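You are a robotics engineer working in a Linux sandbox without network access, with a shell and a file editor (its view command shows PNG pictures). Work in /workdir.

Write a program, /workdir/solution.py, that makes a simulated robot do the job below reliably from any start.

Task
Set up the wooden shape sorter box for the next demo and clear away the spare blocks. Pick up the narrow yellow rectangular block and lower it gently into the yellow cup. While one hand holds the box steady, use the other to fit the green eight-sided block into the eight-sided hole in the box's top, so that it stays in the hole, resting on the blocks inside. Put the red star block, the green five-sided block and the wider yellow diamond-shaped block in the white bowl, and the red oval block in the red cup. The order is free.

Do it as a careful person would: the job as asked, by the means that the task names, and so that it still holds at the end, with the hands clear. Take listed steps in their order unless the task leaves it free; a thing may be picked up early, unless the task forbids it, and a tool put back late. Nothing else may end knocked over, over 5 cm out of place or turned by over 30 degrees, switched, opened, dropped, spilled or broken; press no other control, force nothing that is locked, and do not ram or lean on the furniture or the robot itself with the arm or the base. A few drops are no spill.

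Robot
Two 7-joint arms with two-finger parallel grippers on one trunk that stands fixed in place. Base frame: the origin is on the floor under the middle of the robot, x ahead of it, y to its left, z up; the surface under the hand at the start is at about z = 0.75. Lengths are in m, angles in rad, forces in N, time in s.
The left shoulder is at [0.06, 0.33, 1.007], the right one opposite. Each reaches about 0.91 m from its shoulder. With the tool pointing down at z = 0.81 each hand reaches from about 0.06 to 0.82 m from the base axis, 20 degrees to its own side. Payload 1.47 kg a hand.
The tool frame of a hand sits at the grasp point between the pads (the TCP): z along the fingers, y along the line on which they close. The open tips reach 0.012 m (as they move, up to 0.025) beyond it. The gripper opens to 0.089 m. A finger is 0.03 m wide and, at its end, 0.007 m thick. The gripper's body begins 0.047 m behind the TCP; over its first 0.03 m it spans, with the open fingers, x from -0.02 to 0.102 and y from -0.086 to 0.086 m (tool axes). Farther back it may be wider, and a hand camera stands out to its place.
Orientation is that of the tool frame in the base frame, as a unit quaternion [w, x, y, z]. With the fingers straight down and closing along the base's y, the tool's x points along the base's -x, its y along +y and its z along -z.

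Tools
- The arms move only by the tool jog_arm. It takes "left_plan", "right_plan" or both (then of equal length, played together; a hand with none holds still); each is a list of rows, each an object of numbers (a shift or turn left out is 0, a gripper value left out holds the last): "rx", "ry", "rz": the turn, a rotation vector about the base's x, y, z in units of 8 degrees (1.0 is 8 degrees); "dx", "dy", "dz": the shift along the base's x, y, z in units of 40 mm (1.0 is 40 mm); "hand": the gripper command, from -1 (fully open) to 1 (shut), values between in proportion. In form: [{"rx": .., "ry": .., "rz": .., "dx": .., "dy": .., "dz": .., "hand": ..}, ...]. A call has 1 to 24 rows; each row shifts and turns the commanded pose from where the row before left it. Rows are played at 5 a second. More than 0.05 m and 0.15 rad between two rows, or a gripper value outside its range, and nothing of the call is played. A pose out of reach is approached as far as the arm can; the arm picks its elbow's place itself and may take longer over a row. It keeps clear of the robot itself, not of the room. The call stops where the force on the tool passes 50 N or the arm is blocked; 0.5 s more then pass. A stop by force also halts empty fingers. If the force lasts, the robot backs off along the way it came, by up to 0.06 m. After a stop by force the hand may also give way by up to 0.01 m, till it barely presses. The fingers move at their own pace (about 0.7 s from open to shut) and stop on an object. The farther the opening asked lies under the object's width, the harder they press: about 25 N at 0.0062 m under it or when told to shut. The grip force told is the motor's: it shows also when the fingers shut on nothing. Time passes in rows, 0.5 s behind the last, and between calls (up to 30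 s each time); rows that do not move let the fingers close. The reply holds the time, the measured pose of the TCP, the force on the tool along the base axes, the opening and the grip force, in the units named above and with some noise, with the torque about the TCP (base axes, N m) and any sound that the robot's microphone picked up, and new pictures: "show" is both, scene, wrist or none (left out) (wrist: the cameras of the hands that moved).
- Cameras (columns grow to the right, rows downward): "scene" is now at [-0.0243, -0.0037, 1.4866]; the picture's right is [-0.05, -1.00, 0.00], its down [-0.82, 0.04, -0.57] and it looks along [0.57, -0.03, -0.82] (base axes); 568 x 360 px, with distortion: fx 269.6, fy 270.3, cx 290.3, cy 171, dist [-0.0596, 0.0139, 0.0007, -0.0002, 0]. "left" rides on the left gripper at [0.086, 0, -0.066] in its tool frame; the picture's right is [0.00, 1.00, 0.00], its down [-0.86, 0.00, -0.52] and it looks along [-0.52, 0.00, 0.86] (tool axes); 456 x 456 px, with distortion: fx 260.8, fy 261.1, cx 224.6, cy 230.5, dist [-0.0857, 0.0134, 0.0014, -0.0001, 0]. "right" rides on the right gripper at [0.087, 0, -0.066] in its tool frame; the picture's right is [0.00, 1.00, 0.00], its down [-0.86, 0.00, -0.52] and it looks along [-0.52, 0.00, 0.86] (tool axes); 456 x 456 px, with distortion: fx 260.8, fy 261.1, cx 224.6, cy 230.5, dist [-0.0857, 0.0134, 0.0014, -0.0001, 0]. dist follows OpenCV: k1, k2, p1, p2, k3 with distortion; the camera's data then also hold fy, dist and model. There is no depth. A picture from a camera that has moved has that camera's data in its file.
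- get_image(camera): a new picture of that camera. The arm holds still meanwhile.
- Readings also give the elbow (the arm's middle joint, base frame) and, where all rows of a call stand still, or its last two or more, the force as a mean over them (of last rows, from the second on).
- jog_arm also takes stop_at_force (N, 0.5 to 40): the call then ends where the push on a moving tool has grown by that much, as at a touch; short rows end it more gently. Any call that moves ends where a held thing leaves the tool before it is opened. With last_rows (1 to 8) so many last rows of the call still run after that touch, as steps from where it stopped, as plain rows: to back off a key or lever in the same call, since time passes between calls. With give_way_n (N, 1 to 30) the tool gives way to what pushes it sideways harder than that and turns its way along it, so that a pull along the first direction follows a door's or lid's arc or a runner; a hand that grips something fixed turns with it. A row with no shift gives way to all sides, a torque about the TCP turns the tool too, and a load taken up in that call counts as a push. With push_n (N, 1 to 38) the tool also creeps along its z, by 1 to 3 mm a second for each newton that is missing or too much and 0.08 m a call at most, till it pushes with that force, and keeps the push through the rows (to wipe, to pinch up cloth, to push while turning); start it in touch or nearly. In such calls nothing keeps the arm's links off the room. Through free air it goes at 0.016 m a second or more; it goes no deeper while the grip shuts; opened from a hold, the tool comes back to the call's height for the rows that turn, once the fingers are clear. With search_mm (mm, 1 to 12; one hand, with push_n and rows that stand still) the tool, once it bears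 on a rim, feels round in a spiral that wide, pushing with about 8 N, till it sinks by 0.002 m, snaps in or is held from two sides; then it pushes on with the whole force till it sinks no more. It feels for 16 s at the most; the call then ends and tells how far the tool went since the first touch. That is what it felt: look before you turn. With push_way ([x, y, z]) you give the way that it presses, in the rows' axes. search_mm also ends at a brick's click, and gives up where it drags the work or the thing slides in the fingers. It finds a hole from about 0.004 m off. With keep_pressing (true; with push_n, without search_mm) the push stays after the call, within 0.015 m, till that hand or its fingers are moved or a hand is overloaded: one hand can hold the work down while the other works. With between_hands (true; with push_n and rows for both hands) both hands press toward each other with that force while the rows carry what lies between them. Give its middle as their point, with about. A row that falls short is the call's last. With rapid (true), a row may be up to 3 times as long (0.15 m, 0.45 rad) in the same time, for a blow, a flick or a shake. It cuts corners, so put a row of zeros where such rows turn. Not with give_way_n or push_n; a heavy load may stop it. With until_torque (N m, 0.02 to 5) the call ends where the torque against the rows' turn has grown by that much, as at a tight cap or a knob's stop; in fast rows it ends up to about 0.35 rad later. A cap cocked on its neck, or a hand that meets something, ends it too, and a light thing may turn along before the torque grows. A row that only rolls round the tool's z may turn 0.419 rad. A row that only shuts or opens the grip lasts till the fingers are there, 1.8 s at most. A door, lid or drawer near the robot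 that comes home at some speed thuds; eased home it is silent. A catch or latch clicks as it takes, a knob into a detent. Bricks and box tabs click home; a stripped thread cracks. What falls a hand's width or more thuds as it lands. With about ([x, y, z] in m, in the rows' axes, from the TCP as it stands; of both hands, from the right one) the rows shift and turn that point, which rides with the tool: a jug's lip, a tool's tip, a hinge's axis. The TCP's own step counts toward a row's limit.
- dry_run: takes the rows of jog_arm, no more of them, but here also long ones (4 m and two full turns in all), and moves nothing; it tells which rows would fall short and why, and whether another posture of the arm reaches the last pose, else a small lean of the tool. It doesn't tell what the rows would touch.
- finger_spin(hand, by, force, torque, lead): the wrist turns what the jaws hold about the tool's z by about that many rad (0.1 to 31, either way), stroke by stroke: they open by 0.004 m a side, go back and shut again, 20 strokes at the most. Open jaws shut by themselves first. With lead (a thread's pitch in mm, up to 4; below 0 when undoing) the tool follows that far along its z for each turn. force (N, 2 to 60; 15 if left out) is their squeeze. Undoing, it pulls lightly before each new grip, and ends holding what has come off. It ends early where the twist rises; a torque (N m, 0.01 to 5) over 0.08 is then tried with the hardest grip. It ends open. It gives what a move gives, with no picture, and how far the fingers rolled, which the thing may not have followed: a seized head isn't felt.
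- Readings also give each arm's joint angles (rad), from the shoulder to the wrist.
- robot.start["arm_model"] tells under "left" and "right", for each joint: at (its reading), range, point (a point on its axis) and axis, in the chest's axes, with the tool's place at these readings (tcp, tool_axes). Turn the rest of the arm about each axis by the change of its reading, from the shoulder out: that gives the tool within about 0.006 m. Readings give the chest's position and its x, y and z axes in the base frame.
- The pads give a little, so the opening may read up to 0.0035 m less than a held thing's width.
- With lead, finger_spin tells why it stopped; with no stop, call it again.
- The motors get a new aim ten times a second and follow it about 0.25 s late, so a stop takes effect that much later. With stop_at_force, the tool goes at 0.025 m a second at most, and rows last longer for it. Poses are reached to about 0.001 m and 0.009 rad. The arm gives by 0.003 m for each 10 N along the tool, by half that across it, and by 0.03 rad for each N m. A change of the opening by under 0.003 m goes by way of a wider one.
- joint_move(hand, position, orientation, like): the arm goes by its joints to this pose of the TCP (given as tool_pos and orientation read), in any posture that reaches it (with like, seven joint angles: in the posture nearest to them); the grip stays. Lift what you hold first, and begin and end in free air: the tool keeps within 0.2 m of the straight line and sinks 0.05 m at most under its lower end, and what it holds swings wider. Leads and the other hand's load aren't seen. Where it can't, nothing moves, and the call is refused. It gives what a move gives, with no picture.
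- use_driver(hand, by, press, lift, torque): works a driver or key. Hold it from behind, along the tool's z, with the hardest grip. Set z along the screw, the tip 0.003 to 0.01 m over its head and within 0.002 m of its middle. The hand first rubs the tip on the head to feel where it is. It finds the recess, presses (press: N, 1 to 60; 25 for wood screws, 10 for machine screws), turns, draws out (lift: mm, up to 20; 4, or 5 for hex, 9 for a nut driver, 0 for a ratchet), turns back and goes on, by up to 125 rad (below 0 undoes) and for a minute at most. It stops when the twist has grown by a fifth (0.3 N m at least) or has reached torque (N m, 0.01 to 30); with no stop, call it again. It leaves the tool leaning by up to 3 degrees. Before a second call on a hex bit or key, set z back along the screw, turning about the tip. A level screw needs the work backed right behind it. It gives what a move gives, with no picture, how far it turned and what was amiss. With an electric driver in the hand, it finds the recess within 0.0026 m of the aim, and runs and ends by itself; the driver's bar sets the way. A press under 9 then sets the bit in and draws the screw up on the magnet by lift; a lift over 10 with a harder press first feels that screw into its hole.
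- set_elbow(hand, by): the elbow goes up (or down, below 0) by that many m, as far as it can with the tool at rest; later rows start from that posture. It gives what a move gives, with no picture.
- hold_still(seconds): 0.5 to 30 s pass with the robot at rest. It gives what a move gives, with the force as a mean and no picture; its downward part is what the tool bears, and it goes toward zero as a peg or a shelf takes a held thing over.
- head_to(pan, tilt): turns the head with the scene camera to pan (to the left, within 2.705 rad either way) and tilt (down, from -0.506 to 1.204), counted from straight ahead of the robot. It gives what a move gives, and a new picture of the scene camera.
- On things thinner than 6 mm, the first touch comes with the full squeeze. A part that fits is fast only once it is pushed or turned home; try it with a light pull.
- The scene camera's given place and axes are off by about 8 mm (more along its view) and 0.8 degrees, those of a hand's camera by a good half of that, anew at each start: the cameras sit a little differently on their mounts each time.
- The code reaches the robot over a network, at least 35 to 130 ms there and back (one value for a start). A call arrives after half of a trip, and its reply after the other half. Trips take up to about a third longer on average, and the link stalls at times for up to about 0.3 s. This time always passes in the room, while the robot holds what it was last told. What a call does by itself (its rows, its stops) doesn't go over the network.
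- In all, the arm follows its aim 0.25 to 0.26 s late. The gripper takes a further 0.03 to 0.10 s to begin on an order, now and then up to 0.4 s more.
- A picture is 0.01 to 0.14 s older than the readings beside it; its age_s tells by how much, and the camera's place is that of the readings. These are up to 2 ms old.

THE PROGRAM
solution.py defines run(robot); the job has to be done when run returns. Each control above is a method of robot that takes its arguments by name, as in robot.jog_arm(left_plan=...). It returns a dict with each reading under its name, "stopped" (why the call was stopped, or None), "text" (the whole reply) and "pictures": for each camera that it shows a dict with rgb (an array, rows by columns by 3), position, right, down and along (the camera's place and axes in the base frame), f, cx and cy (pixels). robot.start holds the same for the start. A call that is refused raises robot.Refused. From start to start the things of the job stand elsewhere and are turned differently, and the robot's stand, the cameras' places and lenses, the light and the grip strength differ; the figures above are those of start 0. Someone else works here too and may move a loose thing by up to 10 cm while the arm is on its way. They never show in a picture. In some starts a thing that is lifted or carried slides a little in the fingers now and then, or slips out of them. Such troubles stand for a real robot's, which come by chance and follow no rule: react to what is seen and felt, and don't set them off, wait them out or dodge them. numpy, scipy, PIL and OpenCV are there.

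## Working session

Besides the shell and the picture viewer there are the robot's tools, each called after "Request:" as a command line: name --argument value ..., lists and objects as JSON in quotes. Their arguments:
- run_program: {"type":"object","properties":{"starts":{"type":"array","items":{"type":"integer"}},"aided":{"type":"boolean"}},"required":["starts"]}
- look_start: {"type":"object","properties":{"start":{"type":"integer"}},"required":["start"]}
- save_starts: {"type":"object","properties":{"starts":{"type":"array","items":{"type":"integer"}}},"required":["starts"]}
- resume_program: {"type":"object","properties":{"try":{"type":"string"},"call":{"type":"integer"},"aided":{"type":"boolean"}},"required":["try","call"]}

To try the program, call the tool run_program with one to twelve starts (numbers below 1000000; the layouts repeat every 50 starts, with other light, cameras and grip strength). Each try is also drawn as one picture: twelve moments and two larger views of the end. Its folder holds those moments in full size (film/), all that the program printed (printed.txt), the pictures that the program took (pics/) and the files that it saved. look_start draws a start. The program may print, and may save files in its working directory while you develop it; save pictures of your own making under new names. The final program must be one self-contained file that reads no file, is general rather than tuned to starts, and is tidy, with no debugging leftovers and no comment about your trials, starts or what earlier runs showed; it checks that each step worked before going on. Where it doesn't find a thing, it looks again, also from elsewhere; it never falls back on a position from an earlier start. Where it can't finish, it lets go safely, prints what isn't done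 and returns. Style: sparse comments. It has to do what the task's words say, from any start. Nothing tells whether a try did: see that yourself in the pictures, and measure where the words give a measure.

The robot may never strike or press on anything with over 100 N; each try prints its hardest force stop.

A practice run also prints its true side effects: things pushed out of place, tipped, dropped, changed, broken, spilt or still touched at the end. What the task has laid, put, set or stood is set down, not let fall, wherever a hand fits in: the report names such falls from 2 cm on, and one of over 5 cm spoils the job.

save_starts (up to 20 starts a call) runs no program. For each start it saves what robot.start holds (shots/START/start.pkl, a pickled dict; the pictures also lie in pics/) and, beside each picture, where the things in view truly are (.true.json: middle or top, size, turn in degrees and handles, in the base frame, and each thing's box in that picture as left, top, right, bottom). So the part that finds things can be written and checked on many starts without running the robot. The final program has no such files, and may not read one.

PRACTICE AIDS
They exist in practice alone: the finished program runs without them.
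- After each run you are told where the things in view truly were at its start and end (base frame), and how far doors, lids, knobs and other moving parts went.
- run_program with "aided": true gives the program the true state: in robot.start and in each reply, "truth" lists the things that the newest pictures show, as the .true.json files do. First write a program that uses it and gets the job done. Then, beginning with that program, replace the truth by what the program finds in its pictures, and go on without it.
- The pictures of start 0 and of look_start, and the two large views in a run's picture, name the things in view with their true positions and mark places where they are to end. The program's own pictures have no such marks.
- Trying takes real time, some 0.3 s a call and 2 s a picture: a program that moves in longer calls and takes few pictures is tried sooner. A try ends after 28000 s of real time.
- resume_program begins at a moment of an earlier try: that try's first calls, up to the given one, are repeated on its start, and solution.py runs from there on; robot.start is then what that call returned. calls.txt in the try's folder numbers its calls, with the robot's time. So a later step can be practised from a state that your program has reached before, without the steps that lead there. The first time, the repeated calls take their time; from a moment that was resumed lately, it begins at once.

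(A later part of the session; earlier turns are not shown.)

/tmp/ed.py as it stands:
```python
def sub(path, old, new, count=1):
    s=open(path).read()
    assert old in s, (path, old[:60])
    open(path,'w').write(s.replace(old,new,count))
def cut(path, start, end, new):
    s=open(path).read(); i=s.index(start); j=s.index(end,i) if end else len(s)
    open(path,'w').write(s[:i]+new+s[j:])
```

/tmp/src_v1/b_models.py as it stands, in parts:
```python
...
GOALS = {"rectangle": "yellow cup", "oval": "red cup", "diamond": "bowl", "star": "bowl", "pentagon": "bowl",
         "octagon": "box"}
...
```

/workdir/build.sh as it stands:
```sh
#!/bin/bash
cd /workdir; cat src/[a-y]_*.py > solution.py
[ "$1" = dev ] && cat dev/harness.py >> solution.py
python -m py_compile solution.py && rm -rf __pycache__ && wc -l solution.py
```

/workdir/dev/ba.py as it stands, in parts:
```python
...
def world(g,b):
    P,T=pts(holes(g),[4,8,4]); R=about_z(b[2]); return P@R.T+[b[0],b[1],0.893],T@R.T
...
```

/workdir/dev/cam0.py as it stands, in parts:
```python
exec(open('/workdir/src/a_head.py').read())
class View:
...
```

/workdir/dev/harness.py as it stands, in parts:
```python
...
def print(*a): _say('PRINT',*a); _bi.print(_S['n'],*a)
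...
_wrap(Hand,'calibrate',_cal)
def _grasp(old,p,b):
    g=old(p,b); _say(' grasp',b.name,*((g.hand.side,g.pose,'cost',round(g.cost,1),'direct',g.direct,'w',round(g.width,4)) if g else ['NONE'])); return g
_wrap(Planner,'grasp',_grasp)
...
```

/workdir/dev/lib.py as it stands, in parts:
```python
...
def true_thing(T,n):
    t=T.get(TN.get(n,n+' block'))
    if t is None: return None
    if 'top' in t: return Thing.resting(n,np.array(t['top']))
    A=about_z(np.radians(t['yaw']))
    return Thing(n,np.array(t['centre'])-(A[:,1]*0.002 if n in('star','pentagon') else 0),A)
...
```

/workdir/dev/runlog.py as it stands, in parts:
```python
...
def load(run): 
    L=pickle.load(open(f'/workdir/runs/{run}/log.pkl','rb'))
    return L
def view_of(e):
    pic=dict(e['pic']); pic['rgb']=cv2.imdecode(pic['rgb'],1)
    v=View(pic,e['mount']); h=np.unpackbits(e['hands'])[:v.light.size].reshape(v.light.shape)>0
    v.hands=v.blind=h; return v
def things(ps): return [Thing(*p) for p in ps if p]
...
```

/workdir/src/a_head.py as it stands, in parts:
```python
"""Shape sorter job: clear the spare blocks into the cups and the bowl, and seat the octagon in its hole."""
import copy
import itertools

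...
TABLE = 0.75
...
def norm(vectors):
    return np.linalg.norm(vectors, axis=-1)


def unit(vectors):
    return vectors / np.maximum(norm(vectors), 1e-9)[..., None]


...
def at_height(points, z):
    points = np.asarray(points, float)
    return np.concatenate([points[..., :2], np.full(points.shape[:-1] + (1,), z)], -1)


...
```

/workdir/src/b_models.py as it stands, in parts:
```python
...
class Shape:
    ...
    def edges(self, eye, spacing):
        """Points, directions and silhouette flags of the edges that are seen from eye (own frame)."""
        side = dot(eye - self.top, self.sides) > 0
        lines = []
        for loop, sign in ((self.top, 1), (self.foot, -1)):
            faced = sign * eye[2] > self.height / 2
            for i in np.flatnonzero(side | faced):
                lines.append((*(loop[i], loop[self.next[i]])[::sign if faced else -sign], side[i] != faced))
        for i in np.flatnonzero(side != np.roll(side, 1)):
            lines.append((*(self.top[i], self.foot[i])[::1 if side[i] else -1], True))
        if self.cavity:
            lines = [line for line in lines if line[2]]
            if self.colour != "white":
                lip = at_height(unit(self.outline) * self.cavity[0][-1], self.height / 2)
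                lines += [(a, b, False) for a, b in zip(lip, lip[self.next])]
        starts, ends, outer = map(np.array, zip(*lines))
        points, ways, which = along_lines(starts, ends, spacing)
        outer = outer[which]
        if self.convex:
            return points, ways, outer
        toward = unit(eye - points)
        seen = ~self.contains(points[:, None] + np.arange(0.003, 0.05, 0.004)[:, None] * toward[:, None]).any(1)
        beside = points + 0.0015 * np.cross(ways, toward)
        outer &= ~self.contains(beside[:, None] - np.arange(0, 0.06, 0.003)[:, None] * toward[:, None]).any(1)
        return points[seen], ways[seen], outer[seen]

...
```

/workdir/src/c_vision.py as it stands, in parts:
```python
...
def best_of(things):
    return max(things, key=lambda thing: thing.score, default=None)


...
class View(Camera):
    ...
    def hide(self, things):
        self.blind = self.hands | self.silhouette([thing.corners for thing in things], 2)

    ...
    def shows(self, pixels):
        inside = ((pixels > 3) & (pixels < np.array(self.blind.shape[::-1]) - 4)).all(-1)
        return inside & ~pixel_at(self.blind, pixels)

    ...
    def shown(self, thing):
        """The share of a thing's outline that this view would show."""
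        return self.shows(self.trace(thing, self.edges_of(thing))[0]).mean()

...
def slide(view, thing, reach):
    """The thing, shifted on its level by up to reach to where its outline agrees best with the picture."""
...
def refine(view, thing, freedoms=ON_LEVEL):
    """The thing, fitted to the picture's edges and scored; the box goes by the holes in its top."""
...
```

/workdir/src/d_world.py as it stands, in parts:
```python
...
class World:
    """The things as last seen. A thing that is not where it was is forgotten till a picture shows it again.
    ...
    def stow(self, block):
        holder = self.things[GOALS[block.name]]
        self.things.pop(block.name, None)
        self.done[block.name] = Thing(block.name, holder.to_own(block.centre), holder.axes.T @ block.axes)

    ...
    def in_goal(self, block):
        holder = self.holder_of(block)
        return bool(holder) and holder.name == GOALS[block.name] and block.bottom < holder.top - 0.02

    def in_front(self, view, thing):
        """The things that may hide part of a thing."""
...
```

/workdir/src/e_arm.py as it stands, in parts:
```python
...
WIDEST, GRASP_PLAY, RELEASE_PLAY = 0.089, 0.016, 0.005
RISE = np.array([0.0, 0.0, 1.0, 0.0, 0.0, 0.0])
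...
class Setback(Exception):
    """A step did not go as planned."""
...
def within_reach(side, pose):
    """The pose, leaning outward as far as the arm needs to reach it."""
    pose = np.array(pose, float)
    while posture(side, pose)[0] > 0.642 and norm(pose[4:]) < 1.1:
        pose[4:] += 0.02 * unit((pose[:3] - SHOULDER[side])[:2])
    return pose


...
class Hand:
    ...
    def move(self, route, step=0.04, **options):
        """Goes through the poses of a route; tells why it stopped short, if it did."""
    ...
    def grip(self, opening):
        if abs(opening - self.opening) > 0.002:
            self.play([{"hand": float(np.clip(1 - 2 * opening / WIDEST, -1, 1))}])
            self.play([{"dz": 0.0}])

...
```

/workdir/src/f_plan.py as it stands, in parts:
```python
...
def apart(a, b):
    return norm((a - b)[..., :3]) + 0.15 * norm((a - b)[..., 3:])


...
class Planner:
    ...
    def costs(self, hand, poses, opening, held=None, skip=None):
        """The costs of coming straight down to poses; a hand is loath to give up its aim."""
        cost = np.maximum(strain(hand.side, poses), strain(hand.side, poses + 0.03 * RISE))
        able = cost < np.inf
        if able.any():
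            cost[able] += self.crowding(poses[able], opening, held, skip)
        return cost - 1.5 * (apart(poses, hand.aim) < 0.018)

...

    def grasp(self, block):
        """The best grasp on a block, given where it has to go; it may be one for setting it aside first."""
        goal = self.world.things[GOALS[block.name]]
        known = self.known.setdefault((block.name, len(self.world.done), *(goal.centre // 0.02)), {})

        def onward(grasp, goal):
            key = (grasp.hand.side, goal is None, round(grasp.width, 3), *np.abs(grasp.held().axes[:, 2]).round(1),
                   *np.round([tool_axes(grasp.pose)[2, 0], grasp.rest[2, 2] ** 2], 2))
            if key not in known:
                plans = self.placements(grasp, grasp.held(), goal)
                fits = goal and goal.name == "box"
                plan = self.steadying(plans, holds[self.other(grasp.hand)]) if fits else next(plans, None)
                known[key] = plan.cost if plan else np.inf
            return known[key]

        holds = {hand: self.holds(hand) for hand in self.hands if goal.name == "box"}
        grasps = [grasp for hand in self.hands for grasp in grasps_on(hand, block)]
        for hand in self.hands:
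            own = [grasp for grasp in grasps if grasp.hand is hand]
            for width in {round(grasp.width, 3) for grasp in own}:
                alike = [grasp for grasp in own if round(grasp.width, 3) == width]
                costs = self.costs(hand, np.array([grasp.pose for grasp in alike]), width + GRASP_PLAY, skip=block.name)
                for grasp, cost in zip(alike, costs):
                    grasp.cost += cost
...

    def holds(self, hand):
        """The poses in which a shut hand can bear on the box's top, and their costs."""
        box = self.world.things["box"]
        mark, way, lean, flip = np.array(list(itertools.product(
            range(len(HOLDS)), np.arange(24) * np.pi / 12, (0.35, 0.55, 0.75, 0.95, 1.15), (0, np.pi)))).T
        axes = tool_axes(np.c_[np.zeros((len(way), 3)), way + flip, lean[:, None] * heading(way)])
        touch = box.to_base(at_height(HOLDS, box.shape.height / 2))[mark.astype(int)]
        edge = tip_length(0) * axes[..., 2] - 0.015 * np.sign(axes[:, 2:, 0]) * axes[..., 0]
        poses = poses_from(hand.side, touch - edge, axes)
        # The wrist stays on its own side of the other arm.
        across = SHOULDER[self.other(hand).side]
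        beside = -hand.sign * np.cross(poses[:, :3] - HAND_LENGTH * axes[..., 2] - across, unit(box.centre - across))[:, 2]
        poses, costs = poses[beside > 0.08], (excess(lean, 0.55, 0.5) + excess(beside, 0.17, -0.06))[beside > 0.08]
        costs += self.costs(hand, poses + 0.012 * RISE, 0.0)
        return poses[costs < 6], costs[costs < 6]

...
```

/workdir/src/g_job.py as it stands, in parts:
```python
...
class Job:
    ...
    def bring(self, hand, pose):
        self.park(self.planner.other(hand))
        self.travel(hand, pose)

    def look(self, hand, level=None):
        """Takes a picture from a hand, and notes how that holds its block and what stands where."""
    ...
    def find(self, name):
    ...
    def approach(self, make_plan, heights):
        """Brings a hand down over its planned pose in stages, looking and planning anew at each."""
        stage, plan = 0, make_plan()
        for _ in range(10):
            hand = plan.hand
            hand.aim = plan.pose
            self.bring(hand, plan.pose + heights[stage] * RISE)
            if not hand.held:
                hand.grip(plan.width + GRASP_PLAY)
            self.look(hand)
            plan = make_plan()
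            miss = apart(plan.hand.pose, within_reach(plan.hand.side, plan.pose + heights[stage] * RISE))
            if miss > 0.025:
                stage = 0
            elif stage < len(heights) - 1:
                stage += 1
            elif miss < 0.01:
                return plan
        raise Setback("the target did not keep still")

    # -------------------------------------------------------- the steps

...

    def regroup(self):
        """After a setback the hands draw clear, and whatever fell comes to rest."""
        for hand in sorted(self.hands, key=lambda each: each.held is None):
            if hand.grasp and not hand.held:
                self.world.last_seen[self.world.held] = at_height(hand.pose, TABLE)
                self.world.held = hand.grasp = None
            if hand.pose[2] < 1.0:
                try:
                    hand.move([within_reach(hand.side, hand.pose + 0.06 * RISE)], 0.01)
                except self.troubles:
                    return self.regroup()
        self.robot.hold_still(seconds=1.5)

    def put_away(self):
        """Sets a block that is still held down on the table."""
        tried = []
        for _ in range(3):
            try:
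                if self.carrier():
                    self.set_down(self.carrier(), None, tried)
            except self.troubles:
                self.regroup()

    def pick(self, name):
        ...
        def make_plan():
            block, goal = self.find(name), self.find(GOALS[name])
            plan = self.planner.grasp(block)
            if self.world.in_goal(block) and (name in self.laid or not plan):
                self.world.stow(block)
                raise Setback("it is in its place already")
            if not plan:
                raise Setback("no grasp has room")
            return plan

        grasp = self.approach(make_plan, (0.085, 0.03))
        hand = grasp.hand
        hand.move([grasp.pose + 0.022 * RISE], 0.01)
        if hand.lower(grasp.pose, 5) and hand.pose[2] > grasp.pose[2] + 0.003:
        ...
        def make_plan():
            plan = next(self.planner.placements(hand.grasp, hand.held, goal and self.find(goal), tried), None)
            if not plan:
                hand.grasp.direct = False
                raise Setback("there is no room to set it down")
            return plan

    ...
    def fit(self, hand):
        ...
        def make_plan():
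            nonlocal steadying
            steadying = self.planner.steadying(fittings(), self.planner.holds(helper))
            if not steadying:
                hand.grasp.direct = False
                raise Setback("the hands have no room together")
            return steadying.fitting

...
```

View /tmp/s.png

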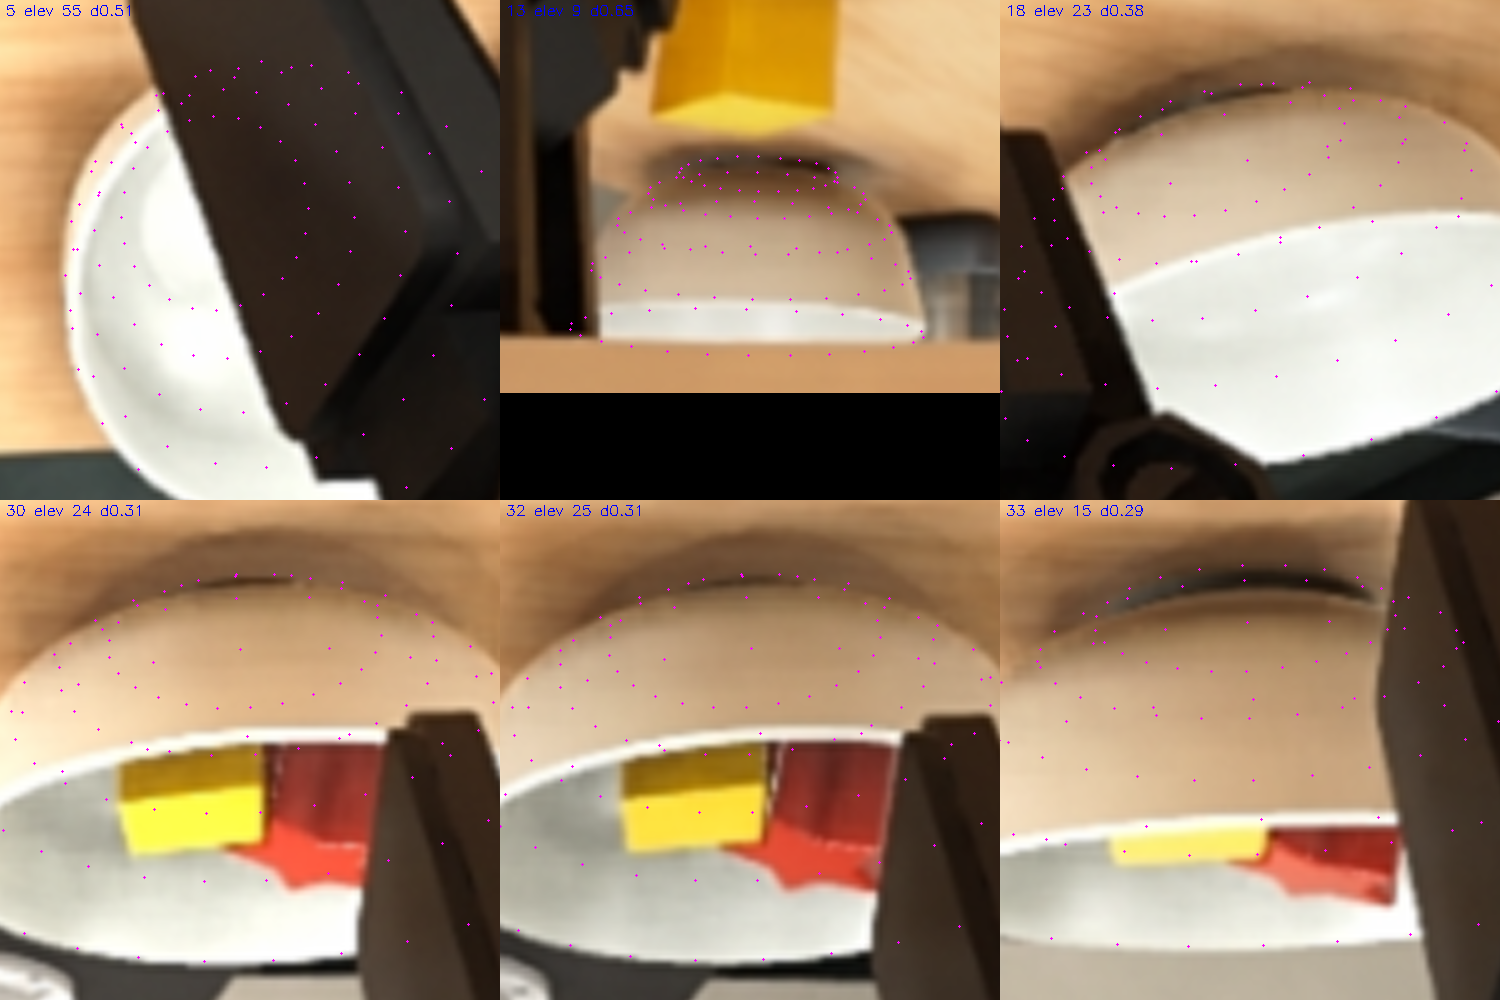

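```bash
cd /workdir && cat > /tmp/e.py <<'E'
from ed import *
sub('src/b_models.py','''        if self.cavity:
            lines = [line for line in lines if line[2]]
            if self.colour != "white":
                lip = at_height(unit(self.outline) * self.cavity[0][-1], self.height / 2)
                lines += [(a, b, False) for a, b in zip(lip, lip[self.next])]
''','''        if self.colour == "white":
            lines = [(a, b, True) for a, b in zip(self.top, self.top[self.next])]
        elif self.cavity:
            lip = at_height(unit(self.outline) * self.cavity[0][-1], self.height / 2)
            lines = [line for line in lines if line[2]] + [(a, b, False) for a, b in zip(lip, lip[self.next])]
''')
sub('src/b_models.py','''        """Points, directions and silhouette flags of the edges that are seen from eye (own frame)."""''',
'''        """Points, directions and silhouette flags of the edges that are seen from eye (own frame).

        The white bowl goes by its rim alone, since its outside takes on the table's colour."""''')
sub('src/c_vision.py','''        """The share of a thing's outline that this view would show."""
        return self.shows(''','''        """The share of a thing's outline that this view would show; a glancing view counts for nothing."""
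        if unit(self.origin - at_height(thing.centre, thing.top))[2] < 0.3:
            return 0.0
        return self.shows(''')
sub('src/f_plan.py','''    def grasp(self, block):
        """The best grasp on a block, given where it has to go; it may be one for setting it aside first."""
        goal = self.world.things[GOALS[block.name]]
''','''    def grasp(self, block, goal):
        """The best grasp on a block, given where it has to go; it may be one for setting it aside first."""
''')
sub('src/f_plan.py','''holds = {hand: self.holds(hand) for hand''','''holds = {hand: self.holds(hand, goal) for hand''')
sub('src/f_plan.py','''    def holds(self, hand):
        """The poses in which a shut hand can bear on the box's top, and their costs."""
        box = self.world.things["box"]
''','''    def holds(self, hand, box):
        """The poses in which a shut hand can bear on the box's top, and their costs."""
''')
sub('src/g_job.py','''self.planner.holds(helper))''','''self.planner.holds(helper, self.find("box")))''')
sub('src/g_job.py','''        """Brings a hand down over its planned pose in stages, looking and planning anew at each."""
        stage, plan = 0, make_plan()
        for _ in range(10):
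            hand = plan.hand
            hand.aim = plan.pose
            self.bring(hand, plan.pose + heights[stage] * RISE)
            if not hand.held:
                hand.grip(plan.width + GRASP_PLAY)
            self.look(hand)
            plan = make_plan()
            miss = apart(plan.hand.pose, within_reach(plan.hand.side, plan.pose + heights[stage] * RISE))
            if miss > 0.025:
                stage = 0
            elif stage < len(heights) - 1:
                stage += 1
            elif miss < 0.01:
                return plan
        raise Setback("the target did not keep still")
''','''        """Brings a hand down over its planned pose in stages, looking and planning anew at each."""
        stage = 0
        for looks in range(11):
            plan = make_plan()
            if not plan:
                return None
            hand, hand.aim = plan.hand, plan.pose
            miss = apart(hand.pose, within_reach(hand.side, plan.pose + heights[stage] * RISE))
            if miss > 0.025 or not looks:
                stage = 0
            elif stage < len(heights) - 1:
                stage += 1
            elif miss < 0.01:
                return plan
            self.bring(hand, plan.pose + heights[stage] * RISE)
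            if not hand.held:
                hand.grip(plan.width + GRASP_PLAY)
            self.look(hand)
        raise Setback("the target did not keep still")
''')
sub('src/g_job.py','''            block, goal = self.find(name), self.find(GOALS[name])
            plan = self.planner.grasp(block)
            if self.world.in_goal(block) and (name in self.laid or not plan):
                self.world.stow(block)
                raise Setback("it is in its place already")
            if not plan:
                raise Setback("no grasp has room")
            return plan

        grasp = self.approach(make_plan, (0.085, 0.03))
        hand = grasp.hand
''','''            block = self.find(name)
            plan = self.planner.grasp(block, self.world.things.get(goal.name, goal))
            if self.world.in_goal(block) and (name in self.laid or not plan):
                self.world.stow(block)
                return None
            if not plan:
                raise Setback("no grasp has room")
            return plan

        goal = self.find(GOALS[name])
        grasp = self.approach(make_plan, (0.085, 0.03))
        if not grasp:
            return
        hand = grasp.hand
''')
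cut('src/g_job.py','''    def regroup(self):''','''    def put_away(self):''','''    def regroup(self):
        """After a setback the hands draw clear, and whatever fell comes to rest."""
        for hand in sorted(self.hands, key=lambda each: each.held is None):
            if hand.pose[2] < 1.0:
                with contextlib.suppress(*self.troubles):
                    hand.move([within_reach(hand.side, hand.pose + 0.06 * RISE)], 0.01)
            if hand.grasp and not hand.held:
                self.world.last_seen[self.world.held] = at_height(hand.pose, TABLE)
                self.world.held = hand.grasp = None
        self.robot.hold_still(seconds=1.5)

''')
sub('src/a_head.py','import copy\n','import contextlib\nimport copy\n')
sub('dev/harness.py','''def _grasp(old,p,b):
    g=old(p,b);''','''def _grasp(old,p,b,goal):
    g=old(p,b,goal);''')
E
cat dev/ed.py; PYTHONPATH=dev python /tmp/e.py; sed -n '/def regroup/,/def pick/p' src/g_job.py; grep -n "planner.grasp\|\.holds(" dev/*.py
cat > /tmp/b2.py <<'E'
import sys; sys.path.insert(0,'/workdir/dev')
from runlog import *
for run in ('009_start0','009_start1','009_start2','009_start3'):
    L=load(run); out=[]
    for i,e in enumerate(L[:45]):
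        v=view_of(e); t=true_thing(e['all'],'bowl')
        if t is None: continue
        w=World(); w.things={x.name:x for x in things(e['before'])}; w.things['bowl']=t
        v.hide(w.in_front(v,t)); sh=v.shown(t)
        if sh<0.35: continue
        f=best_of(refine(v,s) for s in (t,slide(v,t,0.012)))
        d=v.origin-t.centre
        out.append(f"{i}:el{np.degrees(np.arctan2(d[2],norm(d[:2]))):.0f} sh{sh:.2f} s{f.score:.2f} e{norm(f.centre-t.centre)*1000:.1f}")
    print(run,' | '.join(out))
E
OMP_NUM_THREADS=1 python /tmp/b2.py
```

```text
def sub(path, old, new, count=1):
    s=open(path).read()
    assert old in s, (path, old[:60])
    open(path,'w').write(s.replace(old,new,count))
def cut(path, start, end, new):
    s=open(path).read(); i=s.index(start); j=s.index(end,i) if end else len(s)
    open(path,'w').write(s[:i]+new+s[j:])
    def regroup(self):
        """After a setback the hands draw clear, and whatever fell comes to rest."""
        for hand in sorted(self.hands, key=lambda each: each.held is None):
            if hand.pose[2] < 1.0:
                with contextlib.suppress(*self.troubles):
                    hand.move([within_reach(hand.side, hand.pose + 0.06 * RISE)], 0.01)
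            if hand.grasp and not hand.held:
                self.world.last_seen[self.world.held] = at_height(hand.pose, TABLE)
                self.world.held = hand.grasp = None
        self.robot.hold_still(seconds=1.5)

    def put_away(self):
        """Sets a block that is still held down on the table."""
        tried = []
        for _ in range(3):
            try:
                if self.carrier():
                    self.set_down(self.carrier(), None, tried)
            except self.troubles:
                self.regroup()

    def pick(self, name):
dev/p2.py:21:    t1=time.time(); q=p.steadying(F,p.holds(p.other(g.hand)))
009_start0 1:el42 sh0.35 s0.78 e3.3 | 5:el74 sh1.00 s1.10 e3.2 | 6:el62 sh0.85 s1.01 e1.7 | 7:el63 sh0.40 s1.10 e3.9 | 20:el24 sh0.38 s1.06 e4.7 | 23:el60 sh0.82 s1.07 e1.4 | 24:el54 sh0.73 s1.08 e0.8 | 25:el89 sh1.00 s1.08 e1.7 | 30:el72 sh0.92 s1.04 e0.5 | 31:el68 sh0.85 s1.02 e0.0 | 32:el89 sh1.00 s1.06 e1.4 | 36:el52 sh0.84 s0.97 e1.1 | 37:el47 sh0.80 s0.96 e1.2 | 38:el89 sh1.00 s1.07 e1.6
009_start1 3:el67 sh1.00 s1.12 e1.5 | 4:el55 sh0.72 s1.09 e2.6 | 5:el55 sh0.38 s1.11 e2.0 | 18:el23 sh0.53 s1.13 e2.2 | 21:el57 sh0.82 s1.12 e1.0 | 22:el50 sh0.75 s1.09 e1.0 | 23:el89 sh1.00 s1.07 e0.4 | 27:el72 sh0.94 s1.08 e0.4 | 28:el68 sh0.81 s1.02 e0.3 | 29:el89 sh1.00 s1.08 e0.8 | 30:el24 sh0.70 s0.81 e3.0 | 31:el89 sh1.00 s1.06 e0.9 | 32:el25 sh0.71 s0.91 e2.9 | 34:el89 sh1.00 s1.07 e0.9 | 35:el24 sh0.68 s0.92 e2.9 | 37:el90 sh1.00 s1.08 e1.2 | 38:el25 sh0.64 s0.92 e3.3 | 40:el90 sh1.00 s1.06 e1.1 | 41:el25 sh0.71 s0.91 e2.9 | 43:el90 sh1.00 s1.06 e1.3 | 44:el24 sh0.71 s0.89 e2.7
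009_start2 1:el41 sh0.40 s0.83 e4.6 | 3:el72 sh1.00 s1.10 e2.1 | 4:el59 sh1.00 s1.05 e2.3 | 5:el60 sh0.49 s1.01 e3.0 | 15:el33 sh0.35 s1.13 e2.1 | 16:el27 sh0.49 s0.99 e1.8 | 17:el47 sh0.49 s1.06 e1.7 | 21:el58 sh0.82 s1.08 e1.0 | 22:el53 sh0.75 s1.08 e0.9 | 23:el89 sh1.00 s1.07 e1.3 | 27:el75 sh0.88 s1.07 e1.2 | 28:el75 sh0.86 s1.02 e0.8 | 29:el89 sh1.00 s1.07 e1.2 | 30:el53 sh0.59 s1.10 e3.4 | 33:el88 sh0.78 s1.08 e2.7 | 34:el89 sh0.77 s1.03 e3.0 | 35:el77 sh0.62 s1.09 e2.1 | 36:el88 sh0.78 s1.05 e3.0 | 37:el88 sh0.74 s1.05 e3.0 | 38:el89 sh1.00 s1.05 e2.0
009_start3 3:el72 sh1.00 s1.09 e2.2 | 4:el61 sh0.78 s1.07 e2.6 | 18:el46 sh0.70 s1.00 e2.4 | 19:el39 sh0.55 s0.94 e2.0 | 20:el56 sh0.38 s0.98 e2.2 | 21:el89 sh1.00 s1.07 e1.2 | 25:el58 sh0.82 s1.07 e0.4 | 26:el51 sh0.75 s1.04 e0.5 | 27:el88 sh1.00 s1.07 e0.6 | 28:el23 sh0.35 s1.01 e4.2 | 31:el75 sh0.88 s1.07 e1.0 | 32:el71 sh0.85 s1.03 e0.3 | 33:el87 sh1.00 s1.05 e1.4 | 37:el70 sh0.71 s1.04 e0.9 | 38:el65 sh0.75 s0.98 e1.2 | 39:el89 sh1.00 s1.06 e0.5 | 43:el23 sh0.72 s0.96 e9.6 | 44:el23 sh0.47 s0.93 e8.2
```

```bash
cd /workdir && ./build.sh dev
```

```text
1580 solution.py
```

Request:
run_program --starts '[1,4,5,6,7,8]' --aided true

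```text
start 1: the program ran to its end; ended at 345 s after 180 calls; force stops 0; side effects: none; picture: runs/010_start1/film.png
truly, at the start (base frame, m): rectangle block middle [0.572, 0.067, 0.913], turned 58.0 degrees; cup yellow top [0.684, -0.046, 0.754], turned -122.0 degrees; shape sorter box middle [0.528, 0.042, 0.821], turned 73.0 degrees; octagon block middle [0.348, 0.236, 0.77], turned 126.0 degrees; octagon hole top [0.55, 0.006, 0.886], turned 73.0 degrees; star block middle [0.35, 0.112, 0.77], turned 116.0 degrees; bowl top [0.397, -0.397, 0.757], turned 92.0 degrees; pentagon block middle [0.561, -0.344, 0.77], turned 81.0 degrees; diamond block middle [0.527, -0.169, 0.77], turned 162.0 degrees; cup red top [0.439, -0.123, 0.754], turned -102.0 degrees; nesting cup middle [0.439, -0.123, 0.781], turned -102.0 degrees; sliding lid middle [0.51, -0.016, 0.829], slid to -0.0 (shut 0.0, open 0.12); clover block middle [0.559, 0.005, 0.839], turned 163.0 degrees; triangle block middle [0.498, 0.088, 0.779], turned 107.0 degrees; trapezoid block middle [0.477, 0.018, 0.779], turned -107.0 degrees; bowl middle [0.397, -0.397, 0.778], turned 92.0 degrees
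truly, at the end (base frame, m): rectangle block middle [0.685, -0.045, 0.774], turned 120.0 degrees; cup yellow top [0.684, -0.046, 0.754], turned -122.0 degrees; shape sorter box middle [0.528, 0.042, 0.821], turned 74.0 degrees; octagon block middle [0.55, 0.007, 0.876], turned 28.0 degrees; octagon hole top [0.55, 0.006, 0.886], turned 74.0 degrees; star block middle [0.388, -0.418, 0.782], turned 150.0 degrees; bowl top [0.393, -0.395, 0.757], turned 95.0 degrees; pentagon block middle [0.363, -0.387, 0.788], turned 37.0 degrees; diamond block middle [0.402, -0.383, 0.777], turned 164.0 degrees; oval block middle [0.439, -0.125, 0.774], turned 30.0 degrees; cup red top [0.439, -0.123, 0.754], turned -102.0 degrees; round peg middle [0.418, -0.54, 0.784], turned -90.0 degrees; square peg middle [0.418, -0.59, 0.784], turned -90.0 degrees; bowl middle [0.393, -0.395, 0.778], turned 95.0 degrees; hexagonal peg middle [0.418, -0.64, 0.784], turned -90.0 degrees; sorting tray middle [0.383, -0.6, 0.762], turned -90.0 degrees
truly, parts that move: sliding lid slides from 0 (shut) to 120 (open) mm: -0 at the start, -0 to -0 on the way, -0 at the end

start 4: the program ran to its end; ended at 429 s after 219 calls; force stops 0; side effects: cup yellow tipped; cup yellow was pushed out of place; picture: runs/010_start4/film.png
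truly, at the start (base frame, m): rectangle block middle [0.502, 0.181, 0.913], turned 162.0 degrees; cup yellow top [0.68, -0.013, 0.754], turned 41.0 degrees; shape sorter box middle [0.537, 0.144, 0.821], turned 178.0 degrees; octagon block middle [0.656, 0.242, 0.77], turned 8.0 degrees; octagon hole top [0.566, 0.174, 0.886], turned 178.0 degrees; star block middle [0.415, 0.119, 0.77], turned 121.0 degrees; bowl top [0.481, -0.334, 0.757], turned -170.0 degrees; pentagon block middle [0.563, -0.135, 0.77], turned 101.0 degrees; diamond block middle [0.327, 0.031, 0.77], turned 83.0 degrees; oval block middle [0.427, -0.115, 0.77], turned 126.0 degrees; cup red top [0.626, -0.264, 0.754], turned 1.0 degrees; clover block middle [0.565, 0.183, 0.839], turned -92.0 degrees; sliding lid middle [0.598, 0.141, 0.829], slid to -0.0 (shut 0.0, open 0.12); hexagon block middle [0.565, 0.183, 0.805], turned 178.0 degrees
truly, at the end (base frame, m): rectangle block middle [0.462, -0.023, 0.771], turned -80.0 degrees; cup yellow top [0.443, -0.057, 0.781], turned -26.0 degrees; shape sorter box middle [0.537, 0.144, 0.821], turned 178.0 degrees; octagon block middle [0.566, 0.174, 0.876], turned 43.0 degrees; octagon hole top [0.566, 0.174, 0.886], turned 178.0 degrees; star block middle [0.505, -0.344, 0.782], turned -49.0 degrees; bowl top [0.482, -0.338, 0.757], turned -173.0 degrees; pentagon block middle [0.467, -0.365, 0.786], turned 134.0 degrees; diamond block middle [0.471, -0.326, 0.777], turned 56.0 degrees; oval block middle [0.624, -0.263, 0.774], turned 89.0 degrees; round peg middle [0.489, -0.49, 0.784], turned -90.0 degrees; square peg middle [0.489, -0.54, 0.784], turned -90.0 degrees; hexagonal peg middle [0.489, -0.59, 0.784], turned -90.0 degrees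; sorting tray middle [0.454, -0.55, 0.762], turned -90.0 degrees; bowl middle [0.482, -0.338, 0.778], turned -173.0 degrees
truly, parts that move: sliding lid slides from 0 (shut) to 120 (open) mm: -0 at the start, -0 to -0 on the way, -0 at the end
82 rectangle: the yellow cup was not found.

start 5: the program ran to its end; ended at 354 s after 188 calls; force stops 0; side effects: none; picture: runs/010_start5/film.png
truly, at the start (base frame, m): rectangle block middle [0.487, 0.231, 0.913], turned 177.0 degrees; cup yellow top [0.695, 0.039, 0.754], turned 64.0 degrees; shape sorter box middle [0.531, 0.205, 0.821], turned -167.0 degrees; octagon block middle [0.403, 0.139, 0.77], turned 90.0 degrees; octagon hole top [0.551, 0.242, 0.886], turned -167.0 degrees; star block middle [0.421, -0.049, 0.77], turned 147.0 degrees; bowl top [0.395, -0.338, 0.757], turned 172.0 degrees; pentagon block middle [0.442, -0.128, 0.77], turned -68.0 degrees; diamond block middle [0.507, -0.02, 0.77], turned 170.0 degrees; oval block middle [0.444, -0.211, 0.77], turned -155.0 degrees; cup red top [0.733, -0.221, 0.754], turned 159.0 degrees; bowl middle [0.395, -0.338, 0.778], turned 172.0 degrees; clover block middle [0.548, 0.25, 0.839], turned -77.0 degrees; sliding lid middle [0.591, 0.218, 0.829], slid to -0.0 (shut 0.0, open 0.12); triangle block middle [0.506, 0.156, 0.779], turned -133.0 degrees
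truly, at the end (base frame, m): rectangle block middle [0.698, 0.038, 0.774], turned -119.0 degrees; cup yellow top [0.695, 0.039, 0.754], turned 64.0 degrees; shape sorter box middle [0.531, 0.205, 0.821], turned -167.0 degrees; octagon block middle [0.551, 0.241, 0.876], turned -77.0 degrees; octagon hole top [0.551, 0.242, 0.886], turned -167.0 degrees; star block middle [0.372, -0.352, 0.782], turned -169.0 degrees; bowl top [0.387, -0.336, 0.757], turned 173.0 degrees; pentagon block middle [0.37, -0.308, 0.792], turned -161.0 degrees; diamond block middle [0.401, -0.329, 0.778], turned 154.0 degrees; oval block middle [0.736, -0.221, 0.774], turned -76.0 degrees; round peg middle [0.439, -0.54, 0.784], turned -90.0 degrees; square peg middle [0.439, -0.59, 0.784], turned -90.0 degrees; bowl middle [0.387, -0.336, 0.778], turned 173.0 degrees; sorting tray middle [0.404, -0.6, 0.762], turned -90.0 degrees; hexagonal peg middle [0.439, -0.64, 0.784], turned -90.0 degrees
truly, parts that move: sliding lid slides from 0 (shut) to 120 (open) mm: -0 at the start, -0 to -0 on the way, -0 at the end

start 6: the program ran to its end; ended at 381 s after 188 calls; force stops 0; side effects: none; picture: runs/010_start6/film.png
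truly, at the start (base frame, m): rectangle block middle [0.614, 0.144, 0.913], turned 85.0 degrees; cup yellow top [0.755, -0.082, 0.754], turned -45.0 degrees; shape sorter box middle [0.587, 0.101, 0.821], turned 101.0 degrees; octagon block middle [0.489, 0.27, 0.77], turned 93.0 degrees; octagon hole top [0.623, 0.08, 0.886], turned 101.0 degrees; star block middle [0.36, 0.186, 0.77], turned -109.0 degrees; bowl top [0.386, -0.369, 0.757], turned -125.0 degrees; pentagon block middle [0.45, -0.113, 0.77], turned -23.0 degrees; diamond block middle [0.582, -0.115, 0.77], turned -10.0 degrees; oval block middle [0.397, -0.041, 0.77], turned -138.0 degrees; cup red top [0.601, -0.385, 0.754], turned 98.0 degrees; bowl middle [0.386, -0.369, 0.778], turned -125.0 degrees; sliding lid middle [0.598, 0.041, 0.829], slid to -0.0 (shut 0.0, open 0.12); clover block middle [0.631, 0.083, 0.839], turned -169.0 degrees; triangle block middle [0.539, 0.128, 0.779], turned 135.0 degrees; trapezoid block middle [0.553, 0.056, 0.779], turned -79.0 degrees
truly, at the end (base frame, m): rectangle block middle [0.759, -0.08, 0.774], turned 121.0 degrees; cup yellow top [0.756, -0.081, 0.754], turned -43.0 degrees; shape sorter box middle [0.588, 0.094, 0.821], turned 97.0 degrees; octagon block middle [0.622, 0.07, 0.876], turned 98.0 degrees; octagon hole top [0.623, 0.07, 0.886], turned 97.0 degrees; star block middle [0.367, -0.384, 0.781], turned 59.0 degrees; bowl top [0.378, -0.369, 0.757], turned -131.0 degrees; pentagon block middle [0.353, -0.352, 0.788], turned 160.0 degrees; diamond block middle [0.392, -0.359, 0.778], turned -27.0 degrees; oval block middle [0.602, -0.386, 0.774], turned -121.0 degrees; cup red top [0.601, -0.386, 0.754], turned 98.0 degrees; round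 peg middle [0.422, -0.54, 0.784], turned -90.0 degrees; square peg middle [0.422, -0.59, 0.784], turned -90.0 degrees; bowl middle [0.378, -0.369, 0.778], turned -131.0 degrees; hexagonal peg middle [0.422, -0.64, 0.784], turned -90.0 degrees; sorting tray middle [0.387, -0.6, 0.762], turned -90.0 degrees
truly, parts that move: sliding lid slides from 0 (shut) to 120 (open) mm: -0 at the start, -0 to -0 on the way, -0 at the end

start 7: the program ran to its end; ended at 352 s after 180 calls; force stops 0; side effects: none; picture: runs/010_start7/film.png
truly, at the start (base frame, m): rectangle block middle [0.541, 0.154, 0.913], turned -14.0 degrees; cup yellow top [0.615, -0.061, 0.754], turned -11.0 degrees; shape sorter box middle [0.503, 0.188, 0.821], turned 2.0 degrees; octagon block middle [0.378, 0.24, 0.77], turned 14.0 degrees; octagon hole top [0.476, 0.156, 0.886], turned 2.0 degrees; star block middle [0.39, 0.06, 0.77], turned 84.0 degrees; bowl top [0.414, -0.398, 0.757], turned 12.0 degrees; pentagon block middle [0.464, -0.043, 0.77], turned 87.0 degrees; diamond block middle [0.396, -0.014, 0.77], turned -169.0 degrees; oval block middle [0.664, 0.073, 0.77], turned -62.0 degrees; cup red top [0.612, -0.241, 0.754], turned 3.0 degrees; sliding lid middle [0.442, 0.186, 0.829], slid to -0.0 (shut 0.0, open 0.12); clover block middle [0.478, 0.147, 0.839], turned 92.0 degrees; hexagon block middle [0.478, 0.147, 0.805], turned 2.0 degrees; trapezoid block middle [0.464, 0.229, 0.779], turned -178.0 degrees; square block middle [0.478, 0.147, 0.774], turned 2.0 degrees
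truly, at the end (base frame, m): rectangle block middle [0.617, -0.063, 0.774], turned 60.0 degrees; cup yellow top [0.615, -0.061, 0.754], turned -11.0 degrees; shape sorter box middle [0.503, 0.188, 0.821], turned 2.0 degrees; octagon block middle [0.477, 0.156, 0.876], turned -177.0 degrees; octagon hole top [0.476, 0.155, 0.886], turned 2.0 degrees; star block middle [0.391, -0.42, 0.781], turned -6.0 degrees; bowl top [0.402, -0.403, 0.757], turned 9.0 degrees; pentagon block middle [0.371, -0.389, 0.789], turned 19.0 degrees; diamond block middle [0.413, -0.391, 0.777], turned 160.0 degrees; oval block middle [0.612, -0.24, 0.774], turned -88.0 degrees; cup red top [0.612, -0.241, 0.754], turned 3.0 degrees; round peg middle [0.441, -0.54, 0.784], turned -90.0 degrees; bowl middle [0.402, -0.403, 0.778], turned 9.0 degrees; square peg middle [0.441, -0.59, 0.784], turned -90.0 degrees; sorting tray middle [0.406, -0.6, 0.762], turned -90.0 degrees; hexagonal peg middle [0.441, -0.64, 0.784], turned -90.0 degrees
truly, parts that move: sliding lid slides from 0 (shut) to 120 (open) mm: -0 at the start, -0 to -0 on the way, -0 at the end

start 8: the program ran to its end; ended at 621 s after 346 calls; force stops 0; side effects: cup yellow tipped; cup yellow was pushed out of place; cup yellow was dropped, not set down; picture: runs/010_start8/film.png
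truly, at the start (base frame, m): rectangle block middle [0.758, 0.243, 0.913], turned 131.0 degrees; cup yellow top [0.797, 0.017, 0.754], turned -93.0 degrees; shape sorter box middle [0.77, 0.194, 0.821], turned 147.0 degrees; octagon block middle [0.407, 0.33, 0.77], turned 110.0 degrees; octagon hole top [0.811, 0.205, 0.886], turned 147.0 degrees; star block middle [0.462, 0.164, 0.77], turned -129.0 degrees; bowl top [0.522, -0.369, 0.757], turned 81.0 degrees; pentagon block middle [0.593, -0.003, 0.77], turned 131.0 degrees; diamond block middle [0.456, 0.033, 0.77], turned 162.0 degrees; oval block middle [0.651, -0.104, 0.77], turned -133.0 degrees; cup red top [0.713, -0.248, 0.754], turned 147.0 degrees
truly, at the end (base frame, m): cup yellow top [0.284, 0.512, 0.031], turned 44.0 degrees; shape sorter box middle [0.77, 0.194, 0.821], turned 147.0 degrees; octagon block middle [0.81, 0.205, 0.876], turned 57.0 degrees; octagon hole top [0.811, 0.205, 0.886], turned 147.0 degrees; star block middle [0.506, -0.395, 0.782], turned 63.0 degrees; bowl top [0.522, -0.376, 0.757], turned 80.0 degrees; pentagon block middle [0.492, -0.357, 0.791], turned 75.0 degrees; diamond block middle [0.532, -0.367, 0.777], turned 169.0 degrees; oval block middle [0.712, -0.248, 0.774], turned -91.0 degrees; round peg middle [0.535, -0.518, 0.784], turned -90.0 degrees; square peg middle [0.535, -0.568, 0.784], turned -90.0 degrees; sorting tray middle [0.5, -0.578, 0.762], turned -90.0 degrees; hexagonal peg middle [0.535, -0.618, 0.784], turned -90.0 degrees; bowl middle [0.522, -0.376, 0.778], turned 80.0 degrees
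truly, parts that move: sliding lid slides from 0 (shut) to 120 (open) mm: -0 at the start, -0 to -0 on the way, -0 at the end; controller turret turns from 0 (shut) to -50 (open) degrees: 0 at the start, 0 to 0 on the way, 0 at the end
82 rectangle: the yellow cup was not found.
181 pentagon: it met something on the way down.
193 pentagon: it met something on the way down.
205 pentagon: it met something on the way down.
244 pentagon: it met something on the way down.
256 pentagon: it met something on the way down.
268 pentagon: it met something on the way down.
```

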